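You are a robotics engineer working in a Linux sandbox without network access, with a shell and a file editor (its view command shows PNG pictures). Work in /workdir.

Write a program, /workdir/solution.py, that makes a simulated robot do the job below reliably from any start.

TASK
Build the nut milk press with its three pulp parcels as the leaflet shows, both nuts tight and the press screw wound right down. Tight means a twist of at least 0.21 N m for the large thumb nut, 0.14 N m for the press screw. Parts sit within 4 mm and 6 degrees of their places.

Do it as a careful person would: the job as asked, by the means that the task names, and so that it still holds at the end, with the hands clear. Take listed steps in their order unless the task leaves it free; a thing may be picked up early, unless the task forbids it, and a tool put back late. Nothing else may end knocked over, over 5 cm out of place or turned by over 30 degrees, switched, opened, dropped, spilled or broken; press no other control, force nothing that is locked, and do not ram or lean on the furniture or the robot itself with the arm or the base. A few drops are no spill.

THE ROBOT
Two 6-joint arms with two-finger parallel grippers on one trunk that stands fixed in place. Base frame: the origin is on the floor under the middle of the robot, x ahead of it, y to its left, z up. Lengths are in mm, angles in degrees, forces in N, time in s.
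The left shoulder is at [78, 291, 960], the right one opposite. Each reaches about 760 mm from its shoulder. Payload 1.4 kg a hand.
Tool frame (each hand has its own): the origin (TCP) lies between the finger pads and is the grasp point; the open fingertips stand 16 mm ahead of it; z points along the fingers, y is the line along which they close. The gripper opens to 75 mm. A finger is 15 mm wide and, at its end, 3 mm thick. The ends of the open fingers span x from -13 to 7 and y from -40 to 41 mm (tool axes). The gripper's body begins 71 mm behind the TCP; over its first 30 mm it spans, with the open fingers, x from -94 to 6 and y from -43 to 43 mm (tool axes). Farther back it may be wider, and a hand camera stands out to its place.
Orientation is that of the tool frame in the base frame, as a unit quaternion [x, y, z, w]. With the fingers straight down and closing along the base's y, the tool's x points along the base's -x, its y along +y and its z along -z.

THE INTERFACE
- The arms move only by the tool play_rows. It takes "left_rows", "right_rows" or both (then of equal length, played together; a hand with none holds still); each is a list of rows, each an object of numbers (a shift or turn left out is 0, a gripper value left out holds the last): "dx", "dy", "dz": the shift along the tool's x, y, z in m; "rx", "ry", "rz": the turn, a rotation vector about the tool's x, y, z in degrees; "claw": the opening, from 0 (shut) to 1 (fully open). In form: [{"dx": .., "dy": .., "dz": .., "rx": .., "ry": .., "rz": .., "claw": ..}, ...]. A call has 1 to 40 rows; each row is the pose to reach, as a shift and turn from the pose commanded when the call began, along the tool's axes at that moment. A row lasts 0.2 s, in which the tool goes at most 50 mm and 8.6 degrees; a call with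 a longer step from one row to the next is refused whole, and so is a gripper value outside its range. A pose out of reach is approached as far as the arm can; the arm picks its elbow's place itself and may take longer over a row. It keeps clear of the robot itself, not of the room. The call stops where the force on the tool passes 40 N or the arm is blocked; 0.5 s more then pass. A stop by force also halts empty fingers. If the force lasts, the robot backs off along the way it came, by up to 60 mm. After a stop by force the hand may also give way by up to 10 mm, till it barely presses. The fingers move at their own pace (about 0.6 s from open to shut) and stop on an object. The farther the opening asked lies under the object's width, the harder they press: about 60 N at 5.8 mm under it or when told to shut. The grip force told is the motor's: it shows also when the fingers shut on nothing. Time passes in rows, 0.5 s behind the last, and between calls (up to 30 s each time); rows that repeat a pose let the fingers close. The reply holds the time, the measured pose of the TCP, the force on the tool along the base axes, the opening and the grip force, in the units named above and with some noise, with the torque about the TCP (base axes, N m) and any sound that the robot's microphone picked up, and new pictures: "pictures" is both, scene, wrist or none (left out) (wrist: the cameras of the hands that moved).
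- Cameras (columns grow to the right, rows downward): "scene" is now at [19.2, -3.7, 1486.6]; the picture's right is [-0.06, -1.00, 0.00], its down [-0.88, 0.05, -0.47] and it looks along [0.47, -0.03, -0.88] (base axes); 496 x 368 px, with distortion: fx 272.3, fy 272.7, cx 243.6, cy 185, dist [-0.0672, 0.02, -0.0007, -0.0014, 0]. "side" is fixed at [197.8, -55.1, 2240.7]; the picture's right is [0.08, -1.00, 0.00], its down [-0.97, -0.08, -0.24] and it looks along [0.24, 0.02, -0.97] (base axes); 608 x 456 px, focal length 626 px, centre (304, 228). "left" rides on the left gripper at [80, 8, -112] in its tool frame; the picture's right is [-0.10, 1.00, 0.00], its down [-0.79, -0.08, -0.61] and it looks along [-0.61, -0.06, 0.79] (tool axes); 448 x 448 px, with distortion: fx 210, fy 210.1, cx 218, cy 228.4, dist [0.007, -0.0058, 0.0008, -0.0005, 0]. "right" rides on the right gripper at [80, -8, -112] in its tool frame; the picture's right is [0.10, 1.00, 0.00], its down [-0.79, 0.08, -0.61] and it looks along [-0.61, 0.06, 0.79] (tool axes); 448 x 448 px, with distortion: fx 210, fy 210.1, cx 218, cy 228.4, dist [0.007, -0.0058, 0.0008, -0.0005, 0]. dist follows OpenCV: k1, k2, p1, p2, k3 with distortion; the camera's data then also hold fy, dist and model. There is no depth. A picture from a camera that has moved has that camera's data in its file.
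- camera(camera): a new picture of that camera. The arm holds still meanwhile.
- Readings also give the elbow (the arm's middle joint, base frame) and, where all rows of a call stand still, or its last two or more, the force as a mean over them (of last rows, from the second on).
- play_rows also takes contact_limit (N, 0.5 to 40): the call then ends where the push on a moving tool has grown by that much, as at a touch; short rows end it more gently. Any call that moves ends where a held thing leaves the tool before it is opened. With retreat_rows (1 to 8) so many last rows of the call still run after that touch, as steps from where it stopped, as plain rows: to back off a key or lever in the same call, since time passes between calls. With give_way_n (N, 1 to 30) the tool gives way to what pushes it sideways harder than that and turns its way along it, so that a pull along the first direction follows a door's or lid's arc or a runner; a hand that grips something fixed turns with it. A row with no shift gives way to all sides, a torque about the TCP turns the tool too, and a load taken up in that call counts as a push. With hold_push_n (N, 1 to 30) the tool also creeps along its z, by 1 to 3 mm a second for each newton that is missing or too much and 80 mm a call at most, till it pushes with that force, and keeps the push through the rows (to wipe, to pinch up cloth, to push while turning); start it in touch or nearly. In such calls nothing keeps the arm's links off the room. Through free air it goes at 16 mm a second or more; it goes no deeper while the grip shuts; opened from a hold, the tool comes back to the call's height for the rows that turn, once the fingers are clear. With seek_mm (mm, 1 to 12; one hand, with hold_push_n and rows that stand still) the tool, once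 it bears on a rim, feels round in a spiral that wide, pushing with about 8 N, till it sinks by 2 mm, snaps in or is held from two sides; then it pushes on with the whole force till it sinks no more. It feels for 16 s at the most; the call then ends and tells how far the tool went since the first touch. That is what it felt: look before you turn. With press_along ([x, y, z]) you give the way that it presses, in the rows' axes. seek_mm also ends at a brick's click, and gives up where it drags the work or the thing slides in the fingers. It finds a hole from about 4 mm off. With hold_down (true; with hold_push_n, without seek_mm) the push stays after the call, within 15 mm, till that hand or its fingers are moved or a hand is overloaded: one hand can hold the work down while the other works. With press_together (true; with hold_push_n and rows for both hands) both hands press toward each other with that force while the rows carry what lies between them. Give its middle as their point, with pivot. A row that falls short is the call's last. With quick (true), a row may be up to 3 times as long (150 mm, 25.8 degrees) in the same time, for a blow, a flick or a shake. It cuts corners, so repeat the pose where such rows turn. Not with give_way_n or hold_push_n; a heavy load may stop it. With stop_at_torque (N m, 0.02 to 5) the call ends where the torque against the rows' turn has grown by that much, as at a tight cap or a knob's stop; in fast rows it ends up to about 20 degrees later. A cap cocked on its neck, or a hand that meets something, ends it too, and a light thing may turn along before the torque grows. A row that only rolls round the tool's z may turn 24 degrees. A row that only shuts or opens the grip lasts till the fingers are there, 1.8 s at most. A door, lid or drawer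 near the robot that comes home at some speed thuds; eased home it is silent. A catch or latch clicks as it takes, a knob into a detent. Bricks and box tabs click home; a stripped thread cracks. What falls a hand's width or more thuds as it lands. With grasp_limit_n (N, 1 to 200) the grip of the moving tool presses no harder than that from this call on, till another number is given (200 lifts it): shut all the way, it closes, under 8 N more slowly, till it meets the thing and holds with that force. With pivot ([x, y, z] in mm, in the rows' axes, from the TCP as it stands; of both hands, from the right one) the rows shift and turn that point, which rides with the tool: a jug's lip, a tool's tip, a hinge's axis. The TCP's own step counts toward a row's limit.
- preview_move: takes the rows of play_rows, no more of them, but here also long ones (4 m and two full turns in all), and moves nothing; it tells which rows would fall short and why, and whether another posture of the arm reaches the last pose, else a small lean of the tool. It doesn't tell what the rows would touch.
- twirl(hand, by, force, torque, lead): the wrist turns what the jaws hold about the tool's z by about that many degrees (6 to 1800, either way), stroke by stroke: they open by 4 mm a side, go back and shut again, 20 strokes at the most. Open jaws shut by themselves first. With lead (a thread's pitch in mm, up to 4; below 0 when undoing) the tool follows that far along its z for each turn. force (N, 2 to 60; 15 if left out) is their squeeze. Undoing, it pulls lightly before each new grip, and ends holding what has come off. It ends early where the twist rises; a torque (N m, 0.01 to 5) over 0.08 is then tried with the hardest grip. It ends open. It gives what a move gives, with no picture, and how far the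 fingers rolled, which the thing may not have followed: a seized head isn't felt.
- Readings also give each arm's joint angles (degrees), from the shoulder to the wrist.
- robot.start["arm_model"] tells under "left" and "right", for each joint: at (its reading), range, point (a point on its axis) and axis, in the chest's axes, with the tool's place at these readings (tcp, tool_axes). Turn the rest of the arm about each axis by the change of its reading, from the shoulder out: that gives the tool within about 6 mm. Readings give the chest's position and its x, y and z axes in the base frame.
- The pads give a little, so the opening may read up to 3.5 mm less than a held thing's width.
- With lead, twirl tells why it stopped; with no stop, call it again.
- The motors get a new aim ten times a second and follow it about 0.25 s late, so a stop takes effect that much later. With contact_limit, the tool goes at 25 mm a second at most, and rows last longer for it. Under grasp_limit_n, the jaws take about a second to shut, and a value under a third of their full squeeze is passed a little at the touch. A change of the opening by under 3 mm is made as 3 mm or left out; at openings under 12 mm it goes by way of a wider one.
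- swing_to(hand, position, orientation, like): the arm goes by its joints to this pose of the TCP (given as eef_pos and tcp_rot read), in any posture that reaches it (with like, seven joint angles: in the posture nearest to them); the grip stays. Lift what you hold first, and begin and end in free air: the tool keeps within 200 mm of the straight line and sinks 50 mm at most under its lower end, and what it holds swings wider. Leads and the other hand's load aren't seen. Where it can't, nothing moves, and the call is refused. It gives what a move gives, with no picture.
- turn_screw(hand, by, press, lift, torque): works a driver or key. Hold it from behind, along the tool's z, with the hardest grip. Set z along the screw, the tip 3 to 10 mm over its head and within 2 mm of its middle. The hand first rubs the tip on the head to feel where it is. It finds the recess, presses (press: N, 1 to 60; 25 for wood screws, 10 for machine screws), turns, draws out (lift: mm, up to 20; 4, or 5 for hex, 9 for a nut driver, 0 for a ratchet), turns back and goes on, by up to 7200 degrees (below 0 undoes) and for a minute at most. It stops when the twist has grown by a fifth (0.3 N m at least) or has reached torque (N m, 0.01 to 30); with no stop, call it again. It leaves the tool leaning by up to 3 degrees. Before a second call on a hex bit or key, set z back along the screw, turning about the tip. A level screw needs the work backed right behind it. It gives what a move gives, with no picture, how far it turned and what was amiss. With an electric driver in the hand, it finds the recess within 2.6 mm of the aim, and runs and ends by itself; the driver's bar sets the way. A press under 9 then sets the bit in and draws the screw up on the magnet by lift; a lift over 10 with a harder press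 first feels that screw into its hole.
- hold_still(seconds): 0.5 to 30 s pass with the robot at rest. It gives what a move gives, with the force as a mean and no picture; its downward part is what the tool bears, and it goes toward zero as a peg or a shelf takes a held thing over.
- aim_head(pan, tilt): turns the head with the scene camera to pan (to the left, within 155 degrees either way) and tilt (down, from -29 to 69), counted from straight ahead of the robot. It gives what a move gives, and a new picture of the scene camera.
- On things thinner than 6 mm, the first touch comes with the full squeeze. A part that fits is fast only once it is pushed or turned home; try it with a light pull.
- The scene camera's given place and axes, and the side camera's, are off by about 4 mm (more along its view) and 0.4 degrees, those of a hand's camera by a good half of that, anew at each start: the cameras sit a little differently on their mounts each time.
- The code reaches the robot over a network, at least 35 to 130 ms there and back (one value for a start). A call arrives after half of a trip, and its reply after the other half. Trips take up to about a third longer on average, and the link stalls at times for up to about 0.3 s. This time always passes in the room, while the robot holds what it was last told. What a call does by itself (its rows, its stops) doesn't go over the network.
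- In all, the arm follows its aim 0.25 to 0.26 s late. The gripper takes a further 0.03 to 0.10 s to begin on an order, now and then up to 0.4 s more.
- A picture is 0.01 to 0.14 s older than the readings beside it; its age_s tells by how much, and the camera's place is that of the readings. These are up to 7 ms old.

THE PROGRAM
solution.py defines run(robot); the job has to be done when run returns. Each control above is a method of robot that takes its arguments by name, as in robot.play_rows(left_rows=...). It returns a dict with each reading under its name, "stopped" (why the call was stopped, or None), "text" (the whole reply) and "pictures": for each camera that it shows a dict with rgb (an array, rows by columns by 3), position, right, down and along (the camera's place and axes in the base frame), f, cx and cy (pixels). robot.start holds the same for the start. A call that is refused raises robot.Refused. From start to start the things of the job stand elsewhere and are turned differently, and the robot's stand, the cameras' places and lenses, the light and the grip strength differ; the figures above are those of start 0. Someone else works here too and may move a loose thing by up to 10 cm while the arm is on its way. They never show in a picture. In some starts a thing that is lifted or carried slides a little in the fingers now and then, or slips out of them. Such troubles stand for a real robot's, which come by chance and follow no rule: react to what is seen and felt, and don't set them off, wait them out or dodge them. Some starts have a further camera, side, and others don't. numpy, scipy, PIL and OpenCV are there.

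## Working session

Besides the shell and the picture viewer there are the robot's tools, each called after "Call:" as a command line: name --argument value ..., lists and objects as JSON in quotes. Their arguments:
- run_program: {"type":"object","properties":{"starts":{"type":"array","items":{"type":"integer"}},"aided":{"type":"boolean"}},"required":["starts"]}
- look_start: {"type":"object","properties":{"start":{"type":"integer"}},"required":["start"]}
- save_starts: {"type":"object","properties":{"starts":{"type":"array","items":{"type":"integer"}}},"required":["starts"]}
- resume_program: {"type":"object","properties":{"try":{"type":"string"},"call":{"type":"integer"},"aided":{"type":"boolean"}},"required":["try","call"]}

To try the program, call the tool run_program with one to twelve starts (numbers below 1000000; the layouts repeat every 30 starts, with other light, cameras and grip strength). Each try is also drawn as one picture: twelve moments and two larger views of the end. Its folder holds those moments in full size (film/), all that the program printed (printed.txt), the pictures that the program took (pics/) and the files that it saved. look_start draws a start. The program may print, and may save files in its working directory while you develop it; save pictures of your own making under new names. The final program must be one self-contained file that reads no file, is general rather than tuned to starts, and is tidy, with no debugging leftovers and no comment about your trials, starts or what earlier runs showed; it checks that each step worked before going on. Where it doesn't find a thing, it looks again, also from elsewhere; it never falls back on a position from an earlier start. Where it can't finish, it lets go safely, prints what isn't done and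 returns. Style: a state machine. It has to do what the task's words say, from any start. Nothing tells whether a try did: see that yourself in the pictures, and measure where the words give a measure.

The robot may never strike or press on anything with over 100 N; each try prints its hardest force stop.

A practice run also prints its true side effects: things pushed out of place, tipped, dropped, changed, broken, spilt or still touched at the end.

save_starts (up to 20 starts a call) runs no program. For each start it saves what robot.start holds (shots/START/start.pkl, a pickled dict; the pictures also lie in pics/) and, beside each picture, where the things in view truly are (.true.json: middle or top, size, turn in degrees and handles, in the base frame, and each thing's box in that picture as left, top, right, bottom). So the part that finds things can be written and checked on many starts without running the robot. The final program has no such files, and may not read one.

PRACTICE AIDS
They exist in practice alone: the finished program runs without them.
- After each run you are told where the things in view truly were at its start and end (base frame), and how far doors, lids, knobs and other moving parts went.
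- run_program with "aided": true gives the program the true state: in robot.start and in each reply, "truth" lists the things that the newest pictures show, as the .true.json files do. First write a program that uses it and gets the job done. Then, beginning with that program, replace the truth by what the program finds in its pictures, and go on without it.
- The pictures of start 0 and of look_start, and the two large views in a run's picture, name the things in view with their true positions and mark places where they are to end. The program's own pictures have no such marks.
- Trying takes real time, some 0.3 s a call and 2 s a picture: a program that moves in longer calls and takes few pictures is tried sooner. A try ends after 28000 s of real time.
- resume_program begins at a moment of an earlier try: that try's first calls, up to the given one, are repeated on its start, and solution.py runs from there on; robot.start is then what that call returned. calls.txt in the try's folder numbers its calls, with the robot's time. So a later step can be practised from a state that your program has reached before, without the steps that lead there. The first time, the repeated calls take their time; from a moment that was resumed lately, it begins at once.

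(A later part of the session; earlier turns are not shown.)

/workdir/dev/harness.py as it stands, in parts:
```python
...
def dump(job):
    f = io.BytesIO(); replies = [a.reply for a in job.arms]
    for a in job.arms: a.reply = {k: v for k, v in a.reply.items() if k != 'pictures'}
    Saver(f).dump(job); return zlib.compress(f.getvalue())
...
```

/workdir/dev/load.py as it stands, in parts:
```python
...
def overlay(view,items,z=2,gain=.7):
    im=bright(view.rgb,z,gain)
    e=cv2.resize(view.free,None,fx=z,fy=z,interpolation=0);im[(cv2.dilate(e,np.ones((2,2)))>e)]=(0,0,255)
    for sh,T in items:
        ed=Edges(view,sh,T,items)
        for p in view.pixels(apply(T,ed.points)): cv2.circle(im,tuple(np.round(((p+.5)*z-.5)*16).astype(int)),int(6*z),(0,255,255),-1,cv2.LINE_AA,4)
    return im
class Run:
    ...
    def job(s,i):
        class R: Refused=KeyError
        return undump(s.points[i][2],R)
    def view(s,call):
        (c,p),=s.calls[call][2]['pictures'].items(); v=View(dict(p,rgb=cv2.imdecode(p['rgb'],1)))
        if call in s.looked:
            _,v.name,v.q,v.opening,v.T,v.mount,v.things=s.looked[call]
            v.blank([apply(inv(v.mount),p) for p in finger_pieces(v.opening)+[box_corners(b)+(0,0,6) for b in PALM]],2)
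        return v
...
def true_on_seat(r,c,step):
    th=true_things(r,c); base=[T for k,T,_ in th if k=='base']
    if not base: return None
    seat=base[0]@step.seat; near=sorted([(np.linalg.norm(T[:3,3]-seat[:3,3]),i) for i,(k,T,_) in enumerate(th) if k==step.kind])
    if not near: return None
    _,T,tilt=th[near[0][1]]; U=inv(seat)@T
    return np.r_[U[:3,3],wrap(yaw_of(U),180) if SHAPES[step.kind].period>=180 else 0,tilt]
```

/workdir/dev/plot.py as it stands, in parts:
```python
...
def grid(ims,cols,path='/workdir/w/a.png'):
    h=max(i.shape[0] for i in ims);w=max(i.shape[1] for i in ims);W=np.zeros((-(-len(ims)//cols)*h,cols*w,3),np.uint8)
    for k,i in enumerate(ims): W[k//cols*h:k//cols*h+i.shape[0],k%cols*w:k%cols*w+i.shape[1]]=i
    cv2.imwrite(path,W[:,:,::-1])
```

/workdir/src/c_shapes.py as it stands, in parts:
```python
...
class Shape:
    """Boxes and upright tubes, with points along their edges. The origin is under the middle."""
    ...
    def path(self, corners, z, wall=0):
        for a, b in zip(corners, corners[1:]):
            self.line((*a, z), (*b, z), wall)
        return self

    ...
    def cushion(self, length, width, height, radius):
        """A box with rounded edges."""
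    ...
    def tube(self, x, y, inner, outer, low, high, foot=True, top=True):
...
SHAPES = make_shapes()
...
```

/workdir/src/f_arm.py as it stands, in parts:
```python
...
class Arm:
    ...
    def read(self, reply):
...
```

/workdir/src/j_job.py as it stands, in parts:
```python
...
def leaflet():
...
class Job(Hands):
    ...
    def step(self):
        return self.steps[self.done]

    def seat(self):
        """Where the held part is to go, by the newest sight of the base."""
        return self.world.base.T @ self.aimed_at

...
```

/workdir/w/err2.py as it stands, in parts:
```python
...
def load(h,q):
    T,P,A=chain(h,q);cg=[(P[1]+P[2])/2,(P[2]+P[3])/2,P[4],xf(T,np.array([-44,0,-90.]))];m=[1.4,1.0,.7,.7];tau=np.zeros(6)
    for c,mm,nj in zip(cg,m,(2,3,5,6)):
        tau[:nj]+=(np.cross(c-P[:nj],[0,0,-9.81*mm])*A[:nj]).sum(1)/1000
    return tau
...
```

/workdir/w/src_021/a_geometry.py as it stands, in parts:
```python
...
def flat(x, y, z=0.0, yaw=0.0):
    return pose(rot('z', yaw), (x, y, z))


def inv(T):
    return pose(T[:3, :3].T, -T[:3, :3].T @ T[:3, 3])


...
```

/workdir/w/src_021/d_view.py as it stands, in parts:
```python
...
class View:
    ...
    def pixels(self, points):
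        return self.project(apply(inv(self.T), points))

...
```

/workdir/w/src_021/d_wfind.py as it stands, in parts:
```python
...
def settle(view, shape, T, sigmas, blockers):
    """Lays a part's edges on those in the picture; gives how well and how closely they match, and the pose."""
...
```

```bash
cd /workdir && cat src/c_shapes.py src/e_world.py
```

```text
# ------------------------------------------------------------------ shapes of the parts and of the hand

class Shape:
    """Boxes and upright tubes, with points along their edges. The origin is under the middle."""
    SPACING = 3.0

    def __init__(self, period=180.0, skin=0.25):
        self.period = period                      # the turn after which it looks the same; 0 if round
        self.skin = skin                          # how far its solids may stand out of its true surface
        self.boxes, self.tubes = [], []
        self.points, self.tangents = np.zeros((0, 3)), np.zeros((0, 3))
        self.walls = np.zeros(0)                  # for points at a wall's foot, the height of that wall
        self.curves = np.zeros((0, 4, 3))         # points in rounded parts: middle, axis, two radii that span the arc

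    def add(self, points, tangents, wall):
        self.points, self.tangents = np.vstack([self.points, points]), np.vstack([self.tangents, tangents])
        self.walls = np.r_[self.walls, np.full(len(points), wall)]
        return self

    def line(self, a, b, wall=0, spacing=SPACING):
        a, b = np.array(a, float), np.array(b, float)
        length = np.linalg.norm(b - a)
        n = max(2, int(length / spacing))
        return self.add(a + np.outer((np.arange(n) + 0.5) / n, b - a), np.tile((b - a) / length, (n, 1)), wall)

    def path(self, corners, z, wall=0):
        for a, b in zip(corners, corners[1:]):
            self.line((*a, z), (*b, z), wall)
        return self

    def loop(self, xy, z, wall=0):
        ahead = np.roll(xy, -1, axis=0) - np.roll(xy, 1, axis=0)
        return self.add(np.c_[xy, np.full(len(xy), z)], np.pad(ahead / np.linalg.norm(ahead, axis=1)[:, None], ((0, 0), (0, 1))), wall)

    def circle(self, x, y, z, radius, wall=0):
        a = np.linspace(0, 2 * np.pi, max(16, int(2 * np.pi * radius / self.SPACING)), endpoint=False)
        return self.loop((x, y) + radius * np.c_[np.cos(a), np.sin(a)], z, wall)

    def solid(self, *bounds):
        self.boxes.append(np.array(bounds, float).reshape(3, 2))
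        return self

    def box(self, y, length, width, low, high, foot=True):
        corners = [(i * length / 2, y + j * width / 2) for i, j in ((-1, -1), (1, -1), (1, 1), (-1, 1))]
        for z in (high, low)[:1 + foot]:
            self.path(corners + corners[:1], z, high - z)
        if high - low > 30:
            for corner in corners:
                self.line((*corner, low), (*corner, high))
        return self.solid(-length / 2, length / 2, y - width / 2, y + width / 2, low, high)

    def rounded(self, a, b, first, second):
        """Part of a cylinder round the line from a to b, between two radii at right angles."""
        line = Shape().line(a, b)
        self.curves = np.vstack([self.curves, [(p, t, first, second) for p, t in zip(line.points, line.tangents)]])
        return self

    def cushion(self, length, width, height, radius):
        """A box with rounded edges."""
        half, middle = np.diag([length, width, height]) / 2 - radius * np.eye(3), np.array([0, 0, height / 2])
        for axis, first, second in ((0, 1, 2), (1, 2, 0), (2, 0, 1)):
            for i, j in ((-1, -1), (-1, 1), (1, -1), (1, 1)):
                corner = middle + i * half[first] + j * half[second]
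                self.rounded(corner - half[axis], corner + half[axis], i * radius * np.eye(3)[first], j * radius * np.eye(3)[second])
        return self.solid(-length / 2, length / 2, -width / 2, width / 2, 0, height)

    def tube(self, x, y, inner, outer, low, high, foot=True, top=True):
        for radius, z, drawn in ((outer, high, top), (inner, high, top and inner), (outer, low, foot)):
            if drawn:
                self.circle(x, y, z, radius, high - z)
        for i, j in ((-1, -1), (-1, 1), (1, -1), (1, 1)) if high - low > 5 else ():
            self.rounded((x, y, low), (x, y, high), (i * outer, 0, 0), (0, j * outer, 0))
        self.tubes.append((x, y, inner, outer, low, high))
        return self

    def edges(self, eye):
        """Edge points, their directions and walls, with the outlines of the rounded parts as seen from eye."""
        middle, axis, first, second = self.curves.transpose(1, 0, 2)
        square = (first ** 2).sum(1)
        a, b = (((eye - middle) * radius).sum(1) / square for radius in (first, second))
        outlines, directions = [], []
        for side in (-1, 1):
            angle = np.arctan2(b, a) + side * np.arccos(np.minimum(1 / np.hypot(a, b), 1))
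            on_arc = angle % (2 * np.pi) < np.pi / 2
            outlines.append((middle + np.cos(angle)[:, None] * first + np.sin(angle)[:, None] * second)[on_arc])
            directions.append(axis[on_arc])
        points = np.vstack([self.points] + outlines)
        return points, np.vstack([self.tangents] + directions), np.pad(self.walls, (0, len(points) - len(self.walls)))

    def hides(self, eye, points):
        skin, rays = self.skin, points - eye
        rays[np.abs(rays) < 1e-9] = 1e-9
        hidden = np.zeros(len(points), bool)
        for box in self.boxes:
            a, b = (box[:, 0] + skin - eye) / rays, (box[:, 1] - skin - eye) / rays
            hidden |= np.maximum(np.minimum(a, b).max(1), 0) < np.minimum(np.maximum(a, b).min(1), 1)
        for x, y, inner, outer, low, high in self.tubes:
            a, b = (low + skin - eye[2]) / rays[:, 2], (high - skin - eye[2]) / rays[:, 2]
            first, last = np.maximum(np.minimum(a, b), 0), np.minimum(np.maximum(a, b), 1)
            off, run = eye[:2] - (x, y), rays[:, :2]
            nearest = np.clip(-(run @ off) / (run ** 2).sum(1), first, last)
            r = [np.linalg.norm(off + t[:, None] * run, axis=1) for t in (nearest, first, last)]
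            hidden |= (first < last) & (r[0] < outer - skin) & (np.maximum(r[1], r[2]) > inner + skin * (inner > 0))
        return hidden

    def pieces(self, T):
        """The corners of its boxes and tubes, when it stands at T."""
        rim = np.array([(np.cos(a), np.sin(a), 0) for a in np.arange(16) * np.pi / 8])
        tubes = [np.vstack([rim * outer + (x, y, z) for z in (low, high)]) for x, y, _, outer, low, high in self.tubes]
        return [apply(T, corners) for corners in [box_corners(box) for box in self.boxes] + tubes]

    def footprint(self, T):
        return cv2.convexHull(np.float32(np.vstack(self.pieces(T))[:, :2]))[:, 0]

    @cached_property
    def outline(self):
        """Points round its footprint, as complex numbers."""
        corners = self.footprint(np.eye(4)) @ (1, 1j)
        return np.concatenate([np.linspace(a, b, int(abs(b - a) / 20) + 1, endpoint=False) for a, b in zip(corners, np.roll(corners, 1))])

    @cached_property
    def corners(self):
        return np.vstack(self.pieces(np.eye(4)))

    @cached_property
    def surface(self):
        """Points spread over its edges."""
        return np.vstack([self.points[::2], self.curves[:, 0] + self.curves[:, 2] + self.curves[:, 3]])

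    @cached_property
    def size(self):
        return np.ptp(self.corners, axis=0)


POST_X, POST_Y, RING_Y = 97.0, 28.0, -61.8
SHOULDER_Z, STUD_Z = 178.0, 212.0


def make_shapes():
    base = Shape(360).box(0, 240, 195, 0, 13.6).box(POST_Y, 158, 112, 13.6, 67.5)
    base.tube(0, RING_Y, 28.2, 31.2, 13.6, 19.4, foot=False).circle(0, RING_Y, 13.6, 28.2, wall=6)
    base.tubes += [(i * x, POST_Y + j * y, 0, 2.5, 67.5, 74) for x, y in ((74, 30), (50, 52)) for i in (-1, 1) for j in (-1, 1)]
    rack, short = Shape().box(0, 226, 56, 0, 8), Shape().box(0, 128, 56, 0, 10)
    board = Shape().box(0, 226, 56, 0, 11.5).tube(0, 0, 20.5, 23.3, 11.5, 16, foot=False)
    bar = Shape().box(0, 232, 34, 0, 14).circle(0, 0, 14, 10.6).circle(0, 0, 14, 6.4)
    for x in (-POST_X, POST_X):
        base.tube(x, POST_Y, 0, 7.3, 13.6, SHOULDER_Z, foot=False).tube(x, POST_Y, 0, 3.7, SHOULDER_Z, STUD_Z - 0.5, foot=False)
        rack.circle(x, 0, 8, 8.4)
        board.circle(x, 0, 11.5, 8.4)
        bar.circle(x, 0, 14, 4.6)
    for y in (-19.2, -16.2, -7.4, -4.4, 4.4, 7.4, 16.2, 19.2):
        rack.line((-78, y, 8), (78, y, 8), spacing=16)
        short.line((-64, y, 10), (64, y, 10), spacing=16)
    pan = Shape(360).solid(-70, 70, -48, 48, 0, 2).solid(-70, 70, 46, 48, 0, 17).solid(-10, 10, -84, -48, 0, 2)
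    for side in (-1, 1):
        for inset in (0, 2):
            x, y = side * (70 - inset), 48 - inset
            pan.path([(side * 10, -y), (x, -y), (x, y), (0, y)], 17)
            pan.line((side * (10 - inset), -48, 10.5), (side * (10 - inset), -84, 10.5))
        pan.path([(0, -84), (side * 10, -84), (side * 10, -48), (side * 70, -48), (side * 70, 48), (0, 48)], 0, 9)
        pan.solid(*sorted((side * 68, side * 70)), -48, 48, 0, 17).solid(*sorted((side * 10, side * 70)), -48, -46, 0, 17)
        pan.solid(*sorted((side * 8, side * 10)), -84, -48, 0, 10.5)
    cup = Shape(0).circle(0, 0, 36, 27.6).circle(0, 0, 36, 25.3).circle(0, 0, 0, 24.7)
    cup.tubes += [(0, 0, 0, 24.7, 0, 14), (0, 0, 25.3, 27.6, 14, 36)]
    screw = Shape(60, skin=2.7).tube(0, 0, 0, 4.8, 0, 40, top=False)
    screw.tubes.append((0, 0, 0, 24, 37.5, 55))
    for z in (53, 40):
        screw.loop([(22.7 + 1.3 * np.cos(6 * a)) * np.array([np.cos(a), np.sin(a)]) for a in np.arange(48) * np.pi / 24], z, 53 - z)
    return {
        'base': base, 'pan': pan, 'rack': rack, 'short rack': short, 'board': board, 'bar': bar, 'screw': screw, 'cup': cup,
        'parcel': Shape(skin=2).cushion(98.2, 50.6, 16, 4.2),
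        'block': Shape(0).tube(0, 0, 0, 17.6, 0, 16),
        'sieve': Shape(0).tube(0, 0, 25.4, 28.6, 12, 24).tube(0, 0, 22, 24.6, 0, 12, foot=False, top=False).circle(0, 0, 1.5, 16.3),
        'collar': Shape(0).tube(0, 0, 4.2, 11, 0, 8, foot=False),
        'nut': Shape(0).tube(0, 0, 4.2, 14.5, 5.8, 15).tube(0, 0, 0, 7, 0, 5.8, foot=False, top=False),
        'holder': Shape(0).tube(0, 0, 6.5, 19, 0, 24),
    }


SHAPES = make_shapes()

# Cross-sections of a finger, from its tip back: z, least x, greatest x, thickness.
FINGER = np.array([[16, -5.8, 5.7, 2.8], [-3, -21.5, 5, 6.6], [-11, -26, 5.3, 8.2], [-25, -35.1, 6, 12.8],
                   [-41, -60, 7, 20], [-52, -94, 7, 27], [-68, -94, 7, 28]])
# Least and greatest x, y and z of the rails and of the motor behind them.
PALM = np.array([[[-94, 8], [-47, 47], [-102, -67]], [[-75, -14], [-31, 31], [-200, -102]]], float)


def finger_pieces(opening):
    """The corners of the convex pieces that make up both fingers."""
    return [np.array([(x, side * (opening / 2 + y), z) for z, x0, x1, thick in FINGER[i:i + 2] for x in (x0, x1) for y in (0, thick)])
            for side in (-1, 1) for i in range(len(FINGER) - 1)]


def finger_outline(opening):
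    """The edges that the hand's own camera sees of the open fingers."""
    shape, seen = Shape(), FINGER - (2, 0, 0, 0)
    for side in (-1, 1):
        inner = [(x0, side * opening / 2, z) for z, x0, _, _ in seen[:4]]
        outer = [(x1, side * (opening / 2 + thick), z) for z, _, x1, thick in seen[:5]]
        corners = inner[::-1] + [(seen[0, 2], side * opening / 2, seen[0, 0])] + outer
        for a, b in zip(corners, corners[1:]):
            shape.line(a, b)
    return shape


def box_corners(box):
    return np.array([(x, y, z) for x in box[0] for y in box[1] for z in box[2]])


def camera_mount(side):
    return pose(rot('z', 90 + 5.62 * side) @ rot('x', -37.67), (79.6, 8.0 * side, -112.0))


# ------------------------------------------------------------------ what is known of the scene

LYING = np.array([1.0, 1.0, 0.02, 0.01, 0.01, 1.0])        # how a thing on the table may be off, per mm or degree


class Thing:
    """A part. T is its pose in the room, or in the tool's frame while an arm holds it."""

    def __init__(self, kind, T, slots):
        self.kind, self.shape, self.T, self.slots = kind, SHAPES[kind], T, slots
        self.arm = None
        self.lost = False              # it is not where it was last seen
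        self.fitted = False            # it has its place on the press
        self.quality = None            # how well its edges matched in the newest picture; None if not in view

    @property
    def place(self):
        return self.arm.pose @ self.T if self.arm else self.T


class World:
    """One Kalman filter over the poses of all things and the errors of the arms, fed with edges in pictures."""
    POINTS_PER_THING = 40

    def __init__(self):
        self.things, self.table = [], None
        self.near_edge, self.wall, self.leaflet = None, 720.0, []
        self.cov = np.zeros((0, 0))

    def allot(self, sigmas):
        n = len(self.cov)
        self.cov = np.pad(self.cov, (0, len(sigmas)))
        slots = slice(n, n + len(sigmas))
        self.forget(slots, sigmas)
        return slots

    def forget(self, slots, sigmas):
        self.cov[slots] = self.cov[:, slots] = 0
        self.cov[slots, slots] = np.diag(np.square(sigmas))

    def add(self, kind, T, doubt):
        thing = Thing(kind, T, self.allot(np.ones(6)))
        self.things.append(thing)
        self.put(thing, T, LYING * doubt)
        return thing

    def put(self, thing, T, sigmas, arm=None):
        thing.T, thing.arm, thing.lost = T, arm, False
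        self.forget(thing.slots, np.multiply(sigmas, [1, 1, 1, 1, 1, 1 if thing.shape.period else 1e-3]))

    def doubt(self, things, sigmas, frame=None):
        """Allows for a shift and turn that these things have made together, in this frame or in that of the first."""
        spread = np.zeros((len(self.cov), 6))
        for thing in things:
            link = inv(thing.T) @ (things[0].T if frame is None else frame)
            for k in range(6):
                spread[thing.slots, k] = untwist(link @ twist(np.eye(6)[k] * 0.01) @ inv(link)) * 100 * sigmas[k]
        self.cov += spread @ spread.T

    def of_kind(self, kind):
        return [thing for thing in self.things if thing.kind == kind]

    @property
    def known(self):
        return [thing for thing in self.things if not thing.lost]

    def missing(self, kind):
        return LOOKS[kind].count - sum(thing.kind == kind for thing in self.known)

    @property
    def base(self):
        return self.of_kind('base')[0]

    @property
    def press(self):
        return [self.base] + [thing for thing in self.things if thing.fitted]

    def search(self, view, head=False):
        """Looks in a picture for the things that are lost or not yet found."""
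        if not any(map(self.missing, LOOKS)):
            return
        chart = Chart(view, self.table)
        if not chart.usable:
            return
        if self.table is None:
            self.table, self.leaflet = chart.table()
            top = Chart.GRID[self.table.ravel()]
            self.near_edge, self.wall = top[:, 0].min(), top[:, 1].max() + 4
        for oblong in (True, False):
            blockers, found = [(thing.shape, thing.place) for thing in self.known], []
            taken = [piece for shape, T in blockers for piece in shape.pieces(T)]
            for kind, look in LOOKS.items():
                former = [thing.T for thing in self.of_kind(kind) if thing.lost and not thing.fitted]
                for score, T in chart.candidates(kind, self.table, taken, former) if self.missing(kind) and bool(look.width) == oblong else ():
                    yaws = {'base': (0, 90, 180, 270), 'pan': (0, 180), 'screw': (0, 15, 30, 45)}.get(kind, (0,)) if score > 0.35 else ()
                    sigmas = LYING * [5, 5, 0.5, 1, 1, 3] * (1.8 if kind == 'base' else 1)
                    found += [(score * quality ** 2, kind, U) for quality, _, U in
                              (settle(view, SHAPES[kind], T @ flat(0, 0, 0, yaw), sigmas, blockers) for yaw in yaws)]
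            for merit, kind, T in sorted(found, key=lambda each: -each[0]):
                if merit > (0.3 if kind == 'collar' else 0.25) and self.missing(kind) and self.vacant(kind, T):
                    self.found(kind, T, 9 if head else 5)

    def trim_table(self):
        """The floor may look like the table: keeps to where the things show that there is table."""
        self.near_edge = max(self.near_edge, min(thing.shape.footprint(thing.T)[:, 0].min() for thing in self.things) - 28)
        self.table &= (Chart.GRID[:, 0] >= self.near_edge).reshape(Chart.CELLS)

    def best_fit(self, view, thing, starts, sigmas):
        """Fits a thing afresh from each of these poses; gives the quality, closeness and pose of the closest fit."""
        blockers = [(other.shape, other.place) for other in self.known if other is not thing]
        return max((settle(view, thing.shape, T, sigmas, blockers) for T in starts), key=lambda fit: fit[1])

    def found(self, kind, T, slack):
        """Enters a find. One that is within slack of where a lost thing was only confirms that."""
        lost = [thing for thing in self.of_kind(kind) if thing.lost]
        thing = min(lost, key=lambda thing: gap(thing.T, T)[0]) if lost else self.add(kind, T, 1)
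        turn = wrap(yaw_of(T) - yaw_of(thing.T), thing.shape.period) if thing.shape.period else 0
        if not lost or gap(thing.T, T)[0] > slack or abs(turn) > slack * 0.7:
            self.move(thing, flat(*T[:2, 3], TABLE, yaw_of(thing.T) + turn), slack * 0.45)
        thing.lost = thing.fitted = False

    def move(self, thing, T, doubt):
        """Sets a thing anew on the table; the base takes the fitted parts along."""
        group, motion = self.press if thing.kind == 'base' else [thing], T @ inv(thing.T)
        for each in group:
            self.put(each, motion @ each.T, LYING * 0.4)
        self.doubt(group, LYING * [doubt, doubt, 1, 1, 1, doubt / 2 * bool(thing.shape.period)])

    def vacant(self, kind, T):
        outline = SHAPES[kind].footprint(T)
        return all(cv2.intersectConvexConvex(outline, thing.shape.footprint(thing.T))[0] < 0.15 * cv2.contourArea(outline)
                   for thing in self.known if not (thing.arm or thing.fitted) and {kind, thing.kind} != {'screw', 'holder'})

    def correct(self, change, arm):
        for thing in self.things:
            thing.T = thing.T @ twist(change[thing.slots])
        for each in arm.both:
            each.errors += change[each.slots]

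    def edges(self, view, arm, things):
        places = {thing: view.T @ inv(arm.mount) @ thing.T if thing.arm is arm else thing.place for thing in self.known}
        blockers = [(thing.shape, T) for thing, T in places.items()]
        found = {}
        for thing in things:
            edges = Edges(view, thing.shape, places[thing], blockers)
            if len(edges) >= np.clip(thing.shape.size[0] / 6 * min(1, edges.scale), 8, 30) and thing.shape.size[0] * edges.scale > 9:
                found[thing] = edges
        return found

    def observe(self, view, arm, q):
        """Fits all things in a picture that the arm's camera took at the joint angles q."""
        for thing in self.things:
            thing.quality = None
            if not thing.arm:
                self.cov[thing.slots, thing.slots] += np.diag(np.square(LYING * [0.1, 0.1, 1, 1, 1, 0.04]))
        arm.age_errors(q)
        camera = np.zeros((6, len(self.cov)))
        camera[:, arm.slots] = arm.camera_derivatives(q)
        things = [thing for thing in self.known if thing.arm in (None, arm)]
        total = np.zeros(len(self.cov))

        def step(change):
            self.correct(change, arm)
            total[:] += change
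            view.T = arm.true_pose(q) @ arm.mount

        def rows(thing, edges):
            uv, by_camera, by_thing = edges.linearise(inv(arm.mount if thing.arm else view.T) @ thing.T)
            moves = (by_camera * (not thing.arm)) @ camera
            moves[:, thing.slots] = by_thing
            return uv, moves

        step(total * 0)
        seen = self.edges(view, arm, things)
        standing = [(edges, thing.T) for thing, edges in seen.items() if not thing.arm]
        if standing:
            spread = camera @ self.cov @ camera.T
            turn = locate(view, standing, spread + np.diag([1, 1, 1, 0.02, 0.02, 0.02]))
            if turn @ np.linalg.solve(spread, turn) > 25:
                arm.doubt()
            step(self.cov @ camera.T @ np.linalg.solve(camera @ self.cov @ camera.T, turn))
        for spread in (2.2, None, 2, 1.4, 1.1, 0.9, 0.8, 0.8):
            if spread in (2.2, None, 1.4):
                seen = self.edges(view, arm, things)
            if spread is None:
                for thing, edges in seen.items():
                    uv, moves = rows(thing, edges)
                    own, shift = self.cov[thing.slots, thing.slots], np.zeros(len(total))
                    if thing.arm or not thing.fitted:
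                        shift[thing.slots] = best_shift(view, uv, edges.normals, moves[:, thing.slots], own * 0.6)
                        step(shift)
                continue
            info, pull = np.zeros_like(self.cov), np.zeros(len(total))
            for thing, edges in seen.items():
                uv, moves = rows(thing, edges)
                offsets, trust = edges.match(uv, spread)
                thing.quality = trust.mean()
                noise = (0.55 / edges.scale) ** 2 + (0.3 * edges.scale) ** 2 + (0.4 * spread) ** 2
                share = min(1, self.POINTS_PER_THING * np.sqrt(thing.shape.size[0] / 100) / len(edges))
                weights = trust * share * np.clip((thing.quality - 0.45) / 0.17, 0, 1) / noise
                used = np.r_[arm.slots, thing.slots]
                info[np.ix_(used, used)] += moves[:, used].T @ (moves[:, used] * weights[:, None])
                pull += moves.T @ (weights * offsets)
            after = np.linalg.solve(np.eye(len(total)) + self.cov @ info, self.cov)
            step(after @ (pull + info @ total) - total)
        self.cov = (after + after.T) / 2
```

```bash
cd /workdir && cat dev/load.py; cat src/d_view.py | sed -n 1,150p; grep -n "def settle" -A22 src/d_wfind.py
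```

```text
import sys,glob,json,pickle,time;sys.path.insert(0,'/workdir/dev')
for f in sorted(glob.glob('/workdir/src/*.py'))+['/workdir/dev/harness.py']: exec(compile(open(f).read(),f,'exec'))
from plot import *
np.set_printoptions(precision=2,suppress=True,linewidth=200)
KIND={'press base':'base','catch cup':'cup','brass sieve':'sieve','drip pan':'pan','short drain rack':'short rack','pulp parcel':'parcel','long press rack':'rack','pressing board':'board','red thrust block':'block','green cross bar':'bar','steel collar':'collar','large thumb nut':'nut'}
def truth(s):
    th={}
    for f in glob.glob(f'/workdir/shots/{s%30}/pics/*.true.json'):
        for t in json.load(open(f))['things']: th[(t['name'],tuple(t['centre']))]=t
    return [(KIND[t['name']],flat(*t['centre'][:2],TABLE,t['yaw'])@flat(0,18*(t['name']=='drip pan'))) for t in th.values()]
def bright(rgb,z=2,gain=.7): return cv2.resize((255*(rgb/255.)**gain).astype(np.uint8),None,fx=z,fy=z,interpolation=cv2.INTER_CUBIC)
def overlay(view,items,z=2,gain=.7):
    im=bright(view.rgb,z,gain)
    e=cv2.resize(view.free,None,fx=z,fy=z,interpolation=0);im[(cv2.dilate(e,np.ones((2,2)))>e)]=(0,0,255)
    for sh,T in items:
        ed=Edges(view,sh,T,items)
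        for p in view.pixels(apply(T,ed.points)): cv2.circle(im,tuple(np.round(((p+.5)*z-.5)*16).astype(int)),int(6*z),(0,255,255),-1,cv2.LINE_AA,4)
    return im
class Run:
    def __init__(s,name):
        s.dir=glob.glob(f'/workdir/runs/{name}*')[0]; d=pickle.load(open(s.dir+'/log.pkl','rb')); s.log=d['log']; s.points=d['points']; s.sent=d.get('sent'); s.looked={l[0]:l for l in d['looked']}; s.calls={e[3]:e for e in s.log[1:]}
    def job(s,i):
        class R: Refused=KeyError
        return undump(s.points[i][2],R)
    def view(s,call):
        (c,p),=s.calls[call][2]['pictures'].items(); v=View(dict(p,rgb=cv2.imdecode(p['rgb'],1)))
        if call in s.looked:
            _,v.name,v.q,v.opening,v.T,v.mount,v.things=s.looked[call]
            v.blank([apply(inv(v.mount),p) for p in finger_pieces(v.opening)+[box_corners(b)+(0,0,6) for b in PALM]],2)
        return v
    def pics(s): return [c for c,e in s.calls.items() if e[2].get('pictures')]
    def show(s,call,z=1.4,over=True,crop=None):
        v=s.view(call); im=overlay(v,[(SHAPES[t[0]],t[1]) for t in v.things],z) if over and call in s.looked else bright(v.rgb,z)
        if crop: im=np.ascontiguousarray(im[int(crop[1]*z):int(crop[3]*z),int(crop[0]*z):int(crop[2]*z)])
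        cv2.putText(im,str(call),(4,16),0,.6,(255,255,0),2); return im
    def rows(s,a,b,arm='left'):
        for c in range(a,b+1):
            if c in s.calls and arm+'_eef_pos' in s.calls[c][2]:
                name,kw,rep,_=s.calls[c]; print(c,name,len(kw.get(arm+'_rows',[])),rep[arm+'_eef_pos'],[j for i,j in enumerate(rep[arm+'_joint angles']) if i!=2],rep[arm+'_force'],rep[arm+'_wrist_torque'],rep[arm+'_opening'],rep[arm+'_gripper_force'],rep['stopped'] or '')
def replay(r,upto=30):
    """The survey of a logged run, done anew."""
    class R: start=r.log[0][2]; Refused=KeyError
    J=Job(R); views={'left':[],'right':[]}
    for name,kw,rep,c in r.log[1:upto+1]:
        if name=='aim_head': J.world.search(r.view(c),head=True)
        elif name=='camera':
            arm=getattr(J,kw['camera']); v=r.view(c); v.free[2:-2,2:-2]=1; v.q,v.opening=arm.q,arm.opening; views[arm.name].append(v)
        else:
            for arm in J.arms: arm.read(rep)
    for arm in (J.right,J.left):
        arm.find_mount(views[arm.name])
        for v in views[arm.name]: J.world.search(arm.take_in(v))
    return J
def ortho(view,T,z,xr,yr,k=4):
    xs,ys=np.arange(xr[0],xr[1],1/k),np.arange(yr[1],yr[0],-1/k); X,Y=np.meshgrid(xs,ys)
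    uv=view.pixels(apply(T,np.c_[X.ravel(),Y.ravel(),np.full(X.size,z)])).reshape(*X.shape,2).astype(np.float32)
    im=cv2.remap(bright(view.rgb,1),uv[...,0],uv[...,1],cv2.INTER_CUBIC)
    for x in np.arange(np.ceil(xr[0]/10)*10,xr[1],10):
        for y in np.arange(np.ceil(yr[0]/10)*10,yr[1],10): cv2.circle(im,(int((x-xr[0])*k),int((yr[1]-y)*k)),2 if x==0 or y==0 else 1,(0,255,255),-1)
    return im
def true_things(r,c):
    return [(KIND[t['name']],flat(*t['centre'][:2],t['foot_top_z'][0],t['yaw'])@flat(0,18*(t['name']=='drip pan')),t['tilt']) for t in r.calls[c][2]['truth'] if t['name'] in KIND]
def true_on_seat(r,c,step):
    th=true_things(r,c); base=[T for k,T,_ in th if k=='base']
    if not base: return None
    seat=base[0]@step.seat; near=sorted([(np.linalg.norm(T[:3,3]-seat[:3,3]),i) for i,(k,T,_) in enumerate(th) if k==step.kind])
    if not near: return None
    _,T,tilt=th[near[0][1]]; U=inv(seat)@T
    return np.r_[U[:3,3],wrap(yaw_of(U),180) if SHAPES[step.kind].period>=180 else 0,tilt]


# ------------------------------------------------------------------ pictures

class View:
    """A picture, its lens and the pose of the camera that took it."""

    def __init__(self, picture):
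        self.rgb = picture['rgb']
        self.focal = np.array([picture['f'], picture.get('fy', picture['f'])])
        self.centre = np.array([picture['cx'], picture['cy']])
        self.lens = np.array(picture.get('dist', np.zeros(5)), float)
        u, _, v = np.linalg.svd(np.array([picture['right'], picture['down'], picture['along']]).T)
        self.T = pose(u @ v, picture['position'])
        self.smooth = cv2.GaussianBlur(self.rgb.astype(np.float32), (0, 0), 0.7)
        self.free = np.pad(np.ones(np.subtract(self.rgb.shape[:2], 4), np.uint8), 2)

    def project(self, points):
        """Pixels of points given in the camera's frame."""
        z = np.maximum(points[:, 2], 1.0)
        x, y = points[:, 0] / z, points[:, 1] / z
        r = np.minimum(x * x + y * y, 3)
        k1, k2, p1, p2, _ = self.lens
        k = 1 + r * (k1 + r * k2)
        return np.c_[x * k + 2 * p1 * x * y + p2 * (r + 2 * x * x),
                     y * k + p1 * (r + 2 * y * y) + 2 * p2 * x * y] * self.focal + self.centre

    def pixels(self, points):
        return self.project(apply(inv(self.T), points))

    def blank(self, pieces, margin):
        """Marks the convex pieces, given in the camera's frame, as hiding the scene."""
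        mask = np.zeros_like(self.free)
        for corners in pieces:
            if (corners[:, 2] > 0).any():
                uv = np.clip(self.project(corners), -4000, 4000)
                cv2.fillConvexPoly(mask, cv2.convexHull(np.round(uv).astype(np.int32)), 1)
        self.free[cv2.dilate(mask, np.ones((2 * margin + 1,) * 2)) > 0] = 0

    def shows(self, uv):
        i = np.clip(np.round(uv), 0, np.array(self.free.shape[::-1]) - 1).astype(int)
        return self.free[i[..., 1], i[..., 0]] > 0

    def colours(self, uv):
        uv = uv.astype(np.float32)
        return cv2.remap(self.smooth, uv[..., 0], uv[..., 1], cv2.INTER_LINEAR, borderMode=cv2.BORDER_REPLICATE)

    def edges_across(self, uv, normals, reach, masked=True):
        """Offsets and strengths (0 to 1) of the edges met along each normal, in steps of half a pixel."""
        steps = np.arange(-reach - 1, reach + 1.01, 0.5)
        line = uv[:, None] + steps[None, :, None] * normals[:, None]
        along = (normals[:, ::-1] * (-1, 1))[:, None]
        profile = sum(self.colours(line + k * along) for k in (-1, 0, 1)) / 3
        slope = np.linalg.norm(profile[:, 2:] - profile[:, :-2], axis=2)
        before, here, after = slope[:, :-2], slope[:, 1:-1], slope[:, 2:]
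        peak = (here > before) & (here >= after)
        if masked:
            peak &= self.shows(line[:, 2:-2])
        offsets = steps[2:-2] + 0.25 * np.clip((before - after) / np.minimum(before + after - 2 * here, -1e-6), -1, 1)
        faint = 0.36 * (profile[:, 2:-2].mean(2) + 10)
        return offsets, peak * here ** 2 / (here ** 2 + faint)


class Edges:
    """The edge points of one shape that a view should show."""

    def __init__(self, view, shape, T, blockers=(), masked=True):
        self.view, self.masked = view, masked
        local = inv(view.T) @ T
        points, tangents, walls = shape.edges(inv(local)[:3, 3])
        seen = apply(local, points)
        uv = view.project(seen)
        step = view.project(apply(local, points + 0.5 * tangents)) - uv
        length = np.linalg.norm(step, axis=1)
        scale = view.focal[0] / np.maximum(seen[:, 2], 1)
        self.scale = np.median(scale)
        keep = (seen[:, 2] > 25) & (length > 0.12 * scale) & (view.shows(uv) | (not masked))
        rise = view.project(seen + np.outer(walls, local[:3, 2])) - uv
        keep &= (walls == 0) | (np.abs(rise[:, 0] * step[:, 1] - rise[:, 1] * step[:, 0]) > 4.5 * length)
        keep &= np.arange(len(points)) % max(1, min(int(1.3 / self.scale), len(points) // 60)) == 0
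        index = np.nonzero(keep)[0]
        for other, U in blockers:
            if len(index):
                index = index[~other.hides(apply(inv(U), view.T[:3, 3]), apply(inv(U) @ T, points[index]))]
        self.index, self.points = index, points[index]
        self.normals = (step[index] / length[index, None])[:, ::-1] * (-1, 1)

    def __len__(self):
        return len(self.index)

    def linearise(self, local):
        """Pixels at this pose in the camera's frame, and how twists of the camera and of the shape move them."""
        seen = apply(local, self.points)
        n, z = self.normals * self.view.focal, seen[:, 2]
        pull = np.c_[n, -(n * seen[:, :2]).sum(1) / z] / z[:, None]
        own = pull @ local[:3, :3]
        return (self.view.project(seen), -np.c_[pull, np.radians(np.cross(seen, pull))],
                np.c_[own, np.radians(np.cross(self.points, own))])

    def match(self, uv, spread):
        """For each point, the offset to the picture's edge and the trust in it."""
        offsets, strength = self.view.edges_across(uv, self.normals, int(2.5 * spread) + 1, self.masked)
        weight = strength * np.exp(-0.5 * (offsets / spread) ** 2)
        total = weight.sum(1)
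        return (weight * offsets).sum(1) / (total + 1e-9), total / (total + 0.15)


def best_shift(view, uv, normals, moves, covariance):
    """Grid search over the three directions that are least known, for the twist that lays points on edges."""
    values, vectors = np.linalg.eigh(covariance)
    root = vectors * np.sqrt(np.maximum(values, 0))
    _, sizes, turn = np.linalg.svd(moves @ root, full_matrices=False)
    sizes = sizes[:3] / np.sqrt(len(uv))
    if sizes[0] < 0.7:
        return np.zeros(len(covariance))
    step = max(0.8, (np.prod(np.maximum(5 * sizes, 1)) / 6000) ** (1 / 3))
    grid = np.array(np.meshgrid(*[np.arange(-int(2.6 * s / step), int(2.6 * s / step) + 1) * step / max(s, 1e-6)
                                  for s in sizes])).reshape(3, -1).T
    twists = grid @ (root @ turn[:3].T).T
    some = slice(None, None, len(uv) // 400 + 1)
    shifts = twists @ moves[some].T
    reach = int(min(np.abs(shifts).max(), 70)) + 3
    _, strength = view.edges_across(uv[some], normals[some], reach)
    width = 2 * max(step, 1.0)
    nearness = cv2.dilate(strength.astype(np.float32), np.ones((1, 2 * int(width / 2) + 1)))
    nearness = cv2.GaussianBlur(nearness, (2 * int(2 * width) + 1, 1), width * 0.6)
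    columns = np.clip(np.round(2 * (shifts + reach)), 0, nearness.shape[1] - 1).astype(int)
    score = nearness[np.arange(len(nearness)), columns].mean(1)
    return twists[np.argmax(score - 0.006 * (grid ** 2).sum(1))]


def locate(view, standing, covariance):
    """The twist of the camera that lays the edges of standing things, given with their poses, on those in the picture."""
    def lines(turn):
        parts = [edges.linearise(inv(view.T @ twist(turn)) @ T) for edges, T in standing]
        return [part[0] for part in parts], np.vstack([part[1] for part in parts])

    found, normals = [], np.vstack([edges.normals for edges, _ in standing])
    for widening in (1, 4, 12, 30):
        uv, moves = lines(np.zeros(6))
        turn = best_shift(view, np.vstack(uv), normals, moves, covariance * widening)
        for spread in (4, 3, 2, 1.5, 1.2):
            uv, moves = lines(turn)
            offsets, trust = np.hstack([edges.match(each, spread) for (edges, _), each in zip(standing, uv)])
            weighted = moves.T * trust / spread ** 2
            turn = np.linalg.solve(np.linalg.inv(covariance * widening) + weighted @ moves, weighted @ (offsets + moves @ turn))
        found.append((trust.mean() - 0.002 * widening, turn))
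        if trust.mean() > 0.76:
            break
    return max(found, key=lambda each: each[0])[1]
126:def settle(view, shape, T, sigmas, blockers):
127-    """Lays a part's edges on those in the picture; gives how well and how closely they match, and the pose."""
128-    prior = np.diag(np.square(np.multiply(sigmas, [1, 1, 1, 1, 1, 1 if shape.period else 1e-3])))
129-    for spread in (None, 1.6, 1.2, 0.9, 0.8):
130-        edges = Edges(view, shape, T, [(shape, T)] + blockers)
131-        if len(edges) < 8:
132-            return 0, 0, T
133-        uv, _, moves = edges.linearise(inv(view.T) @ T)
134-        if spread is None:
135-            T = T @ twist(best_shift(view, uv, edges.normals, moves, prior))
136-        else:
137-            offsets, trust = edges.match(uv, spread)
138-            T = T @ twist(np.linalg.solve(np.linalg.inv(prior) + moves.T @ (moves * trust[:, None]), moves.T @ (trust * offsets)))
139-    return trust.mean(), np.mean(trust * np.exp(-offsets ** 2)), T
```

```bash
cd /workdir && export OMP_NUM_THREADS=1 OPENBLAS_NUM_THREADS=1 && cat > w/x1.py <<'E'
exec(open('/workdir/dev/load.py').read())
ims=[]
for name,c,stepi in (('021_start105',556,4),('021_start108',688,8),('021_start111',771,8),('021_start112',915,10)):
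    r=Run(name); v=r.view(c); step=leaflet()[stepi]
    base=[t[1] for t in v.things if t[0]=='base'][0]
    t=true_on_seat(r,c,step)+(0,.6,0,0,0)
    T=base@step.seat@flat(t[0],t[1],t[2],t[3])
    items=[(SHAPES[step.kind],T)]
    u=v.pixels(T[:3,3][None])[0].astype(int); w=95 if stepi<10 else 50; z=600/(2*w)
    im=overlay(v,items,z,0.9); x0,y0=int((u[0]-w)*z),int((u[1]-w*1.1)*z)
    ims.append(im[y0:y0+600,x0:x0+600])
grid(ims,2)
E
python w/x1.py
```

```text
(no output)
```

View /workdir/w/a.png

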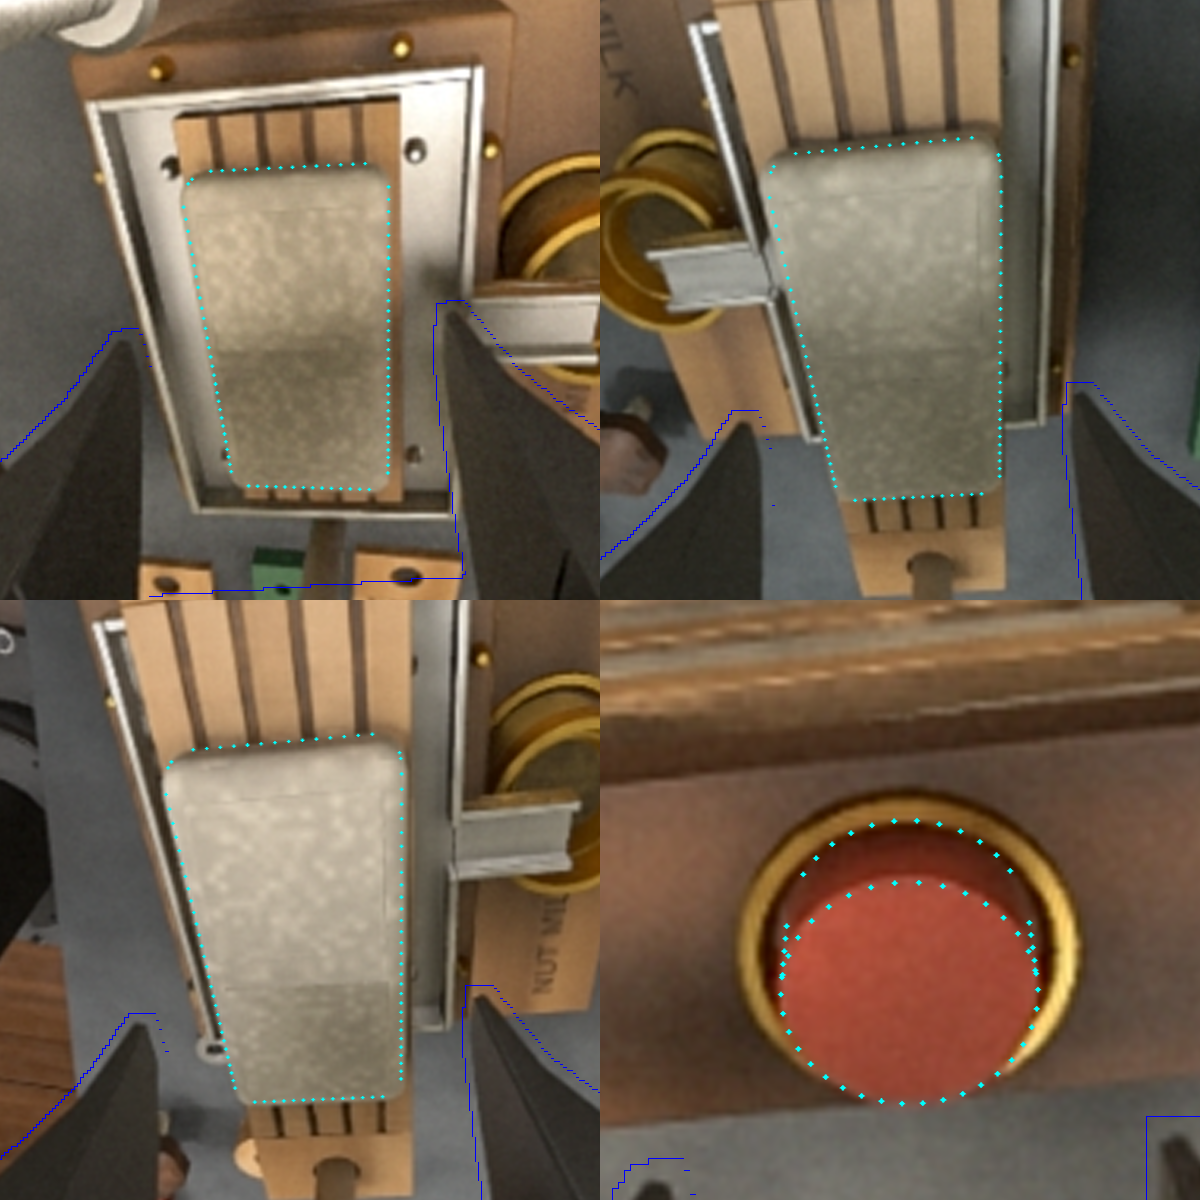

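```bash
cd /workdir && export OMP_NUM_THREADS=1 OPENBLAS_NUM_THREADS=1 && cat dev/heldbench.py && cat > w/x2.py <<'E'
exec(open('/workdir/dev/load.py').read())
import os
if not os.path.exists('w/lying.pkl'):
    cases=[]
    for d in sorted(glob.glob('/workdir/runs/02[01]*')):
        r=Run(d.split('/')[-1])
        for i,(c0,state,data) in enumerate(r.points):
            c=c0+2
            if state!='check' or c not in r.looked or 'truth' not in r.calls[c][2]: continue
            J=r.job(i)
            if J.step.kind not in('parcel','block'): continue
            v=r.view(c); base=[t[1] for t in v.things if t[0]=='base'][0]
            t=true_on_seat(r,c,J.step)
            if t is None or abs(t[2])>1 or t[4]>1: continue
            t=t+(0,.6,0,0,0)
            cases.append((J.step.kind,J.done,v,base@J.step.seat,t,[(k,T) for k,T,*_ in v.things if not(k==J.step.kind and np.linalg.norm(T[:3,3]-(base@J.step.seat)[:3,3])<12)]))
    pickle.dump(cases,open('w/lying.pkl','wb'))
cases=pickle.load(open('w/lying.pkl','rb'))
def lifted(L,W,lo,hi,rad):
    s=Shape(skin=2).cushion(L,W,hi-lo,rad); s.curves[:,0,2]+=lo; s.boxes[0][2]=(0,hi); return s
def test(name,sh,kind='parcel'):
    E=[]
    for k,done,v,seat,t,others in cases:
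        if k!=kind: continue
        T0=seat@flat(t[0],t[1],0.5,t[3]); bl=[(SHAPES[k2],T) for k2,T in others]
        q,cl,T=settle(v,sh,T0,(3,3,.05,.02,.02,3),bl)
        e=(inv(T0)@T)[:2,3]; s=np.sign((inv(T0)@v.T)[0,3])
        E.append((e[0]*s,e[1]*s,q,cl))
    E=np.array(E); print(name,len(E),E.mean(0),E.std(0)[:2],np.abs(E[:,0]).max().round(1))
test('now',SHAPES['parcel'])
for L,W,lo,hi,rad in ((98.2,50.6,2,16,4.2),(98.2,50.6,3,16.5,4.2),(98.2,50.6,4,17,4.2),(98.2,51,4,16,4.2),(97,50.6,2,16,4.2),(99,51,4,17,5),(99,51,5,16,4.2),(100,52,2,16,6)): test((L,W,lo,hi,rad),lifted(L,W,lo,hi,rad))
for rad in (17.6,18,18.3): test(rad,Shape(0).tube(0,0,0,rad,0,16),'block')
E
python w/x2.py
```

```text
"""python dev/heldbench.py kinds [runs]: replays the pictures from the grip to the first lowering."""
exec(open('/workdir/dev/load.py').read())
import collections,os
ZC={'cup':18,'sieve':12,'block':8,'collar':4,'nut':7.5,'parcel':8,'rack':4,'short rack':5,'board':8,'bar':7,'pan':8.5}
kinds=sys.argv[1].split(','); stat=collections.defaultdict(list); GAIN=collections.defaultdict(list)
def trace(*a):
    if 'held' in a[0]:
        GAIN[k].append(a[4]-a[2])
        if a[4]-a[2]>.07: print('    gain',st,c,k,np.array(a[1:5]),a[5].round())
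cache='/workdir/w/heldcases.pkl'
if not os.path.exists(cache):
    cases=[]
    for d in sorted(glob.glob('/workdir/runs/021*')+glob.glob('/workdir/runs/020*')):
        r=Run(d.split('/')[-1])
        for i,(c0,state,data) in enumerate(r.points):
            if state!='fit' or r.points[i-1][1]!='fetch': continue
            J=r.job(i); k=J.step.kind
            if k=='screw': continue
            cg=max(c for c,e in r.calls.items() if c<c0 and 'grasp_limit_n' in e[1]); pics=r.pics()
            before=r.looked[max(c for c in pics if c<cg)]; at=r.sent[cg][3]
            T0=min((t[1] for t in before[6] if t[0]==k),key=lambda T:gap(T,at)[0])
            seq=[c for c in pics if c>cg][:4]
            if not all(c in r.looked and any(t[3] for t in r.looked[c][6]) for c in seq): continue
            cases.append((d[-3:],k,data,inv(at)@T0,[(c,r.calls[c][2],r.looked[c][2],r.looked[c][3]) for c in seq]))
    pickle.dump(cases,open(cache,'wb'))
class R: Refused=KeyError
for st,k,data,T,seq in pickle.load(open(cache,'rb')):
    if k not in kinds and kinds!=['all'] or 'truth' not in seq[0][1]: continue
    J=undump(data,R); arm=J.left; thing,grasp=arm.held,arm.grasp; arm.relax=lambda *a,**k:None
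    T = twist(np.r_[0, 0, 0, -untwist(T @ grasp.T)[3:] * (1, 0, bool(thing.shape.period))]) @ T
    T[1, 3] -= apply(T, np.array([grasp.hold.x, grasp.hold.y, (grasp.hold.low + grasp.hold.high) / 2]))[1]
    J.world.put(thing, T, [1.0, 1.0, 0.8, 1, 1, 1], arm); qs=[]
    for n,(c,rep,q,op) in enumerate(seq):
        p=rep['pictures']['left']; v=View(dict(p,rgb=cv2.imdecode(p['rgb'],1))); v.q,v.opening=q,op; v.call=c; arm.q=q; arm.view=lambda:v
        try: J.inspect(arm) if n==0 else J.inspect(arm,4 if n==1 else .5)
        except Trouble as e: print(st,k,e)
        qs.append(thing.quality or 0)
    cen=apply(thing.place,np.array([0,-18*(k=='pan'),ZC[k]],float)); tr=[t for t in rep['truth'] if KIND.get(t['name'])==k]; bs=[t for t in rep['truth'] if t['name']=='press base']
    if not tr or not bs: continue
    t=min(tr,key=lambda t:np.linalg.norm(cen-t['centre'])); B=flat(*bs[0]['centre'][:2],TABLE,bs[0]['yaw'])
    e=arm.pose[:3,:3].T@(apply(J.world.base.T@inv(B),np.array(t['centre'],float))-cen)
    row=np.r_[e,tilt_of(thing.place)-t['tilt'],qs[0],qs[-1]]
    if np.linalg.norm(e)<15: stat[k].append(row)
    if np.linalg.norm(e[:2])>3 or abs(row[3])>3: print(' ',st,c,k,row)
for k,v in stat.items():
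    v=np.array(v); print(k,len(v),'median',np.median(v,0),'sd',v.std(0),'gain',np.percentile(GAIN[k],[50,90]))
now 21 [-1.41  0.03  0.79  0.6 ] [0.79 0.42] 2.7
(98.2, 50.6, 2, 16, 4.2) 21 [-1.11  0.02  0.8   0.62] [0.8  0.43] 2.2
(98.2, 50.6, 3, 16.5, 4.2) 21 [-0.77 -0.03  0.81  0.64] [0.8  0.42] 1.8
(98.2, 50.6, 4, 17, 4.2) 21 [-0.55 -0.06  0.81  0.65] [0.79 0.43] 1.5
(98.2, 51, 4, 16, 4.2) 21 [-0.86  0.04  0.82  0.71] [0.73 0.44] 2.2
(97, 50.6, 2, 16, 4.2) 21 [-0.99 -0.01  0.8   0.64] [0.78 0.42] 2.6
(99, 51, 4, 17, 5) 21 [-0.26 -0.    0.81  0.66] [1.28 0.47] 3.9
(99, 51, 5, 16, 4.2) 21 [-0.72  0.02  0.82  0.69] [0.77 0.46] 1.6
(100, 52, 2, 16, 6) 21 [-1.4   0.2   0.82  0.71] [0.85 0.53] 2.7
17.6 10 [-0.1   0.24  0.77  0.64] [0.43 0.58] 0.7
18 10 [-0.23 -0.1   0.82  0.68] [0.43 0.56] 0.7
18.3 10 [-0.36 -0.22  0.83  0.71] [0.47 0.65] 0.9
```

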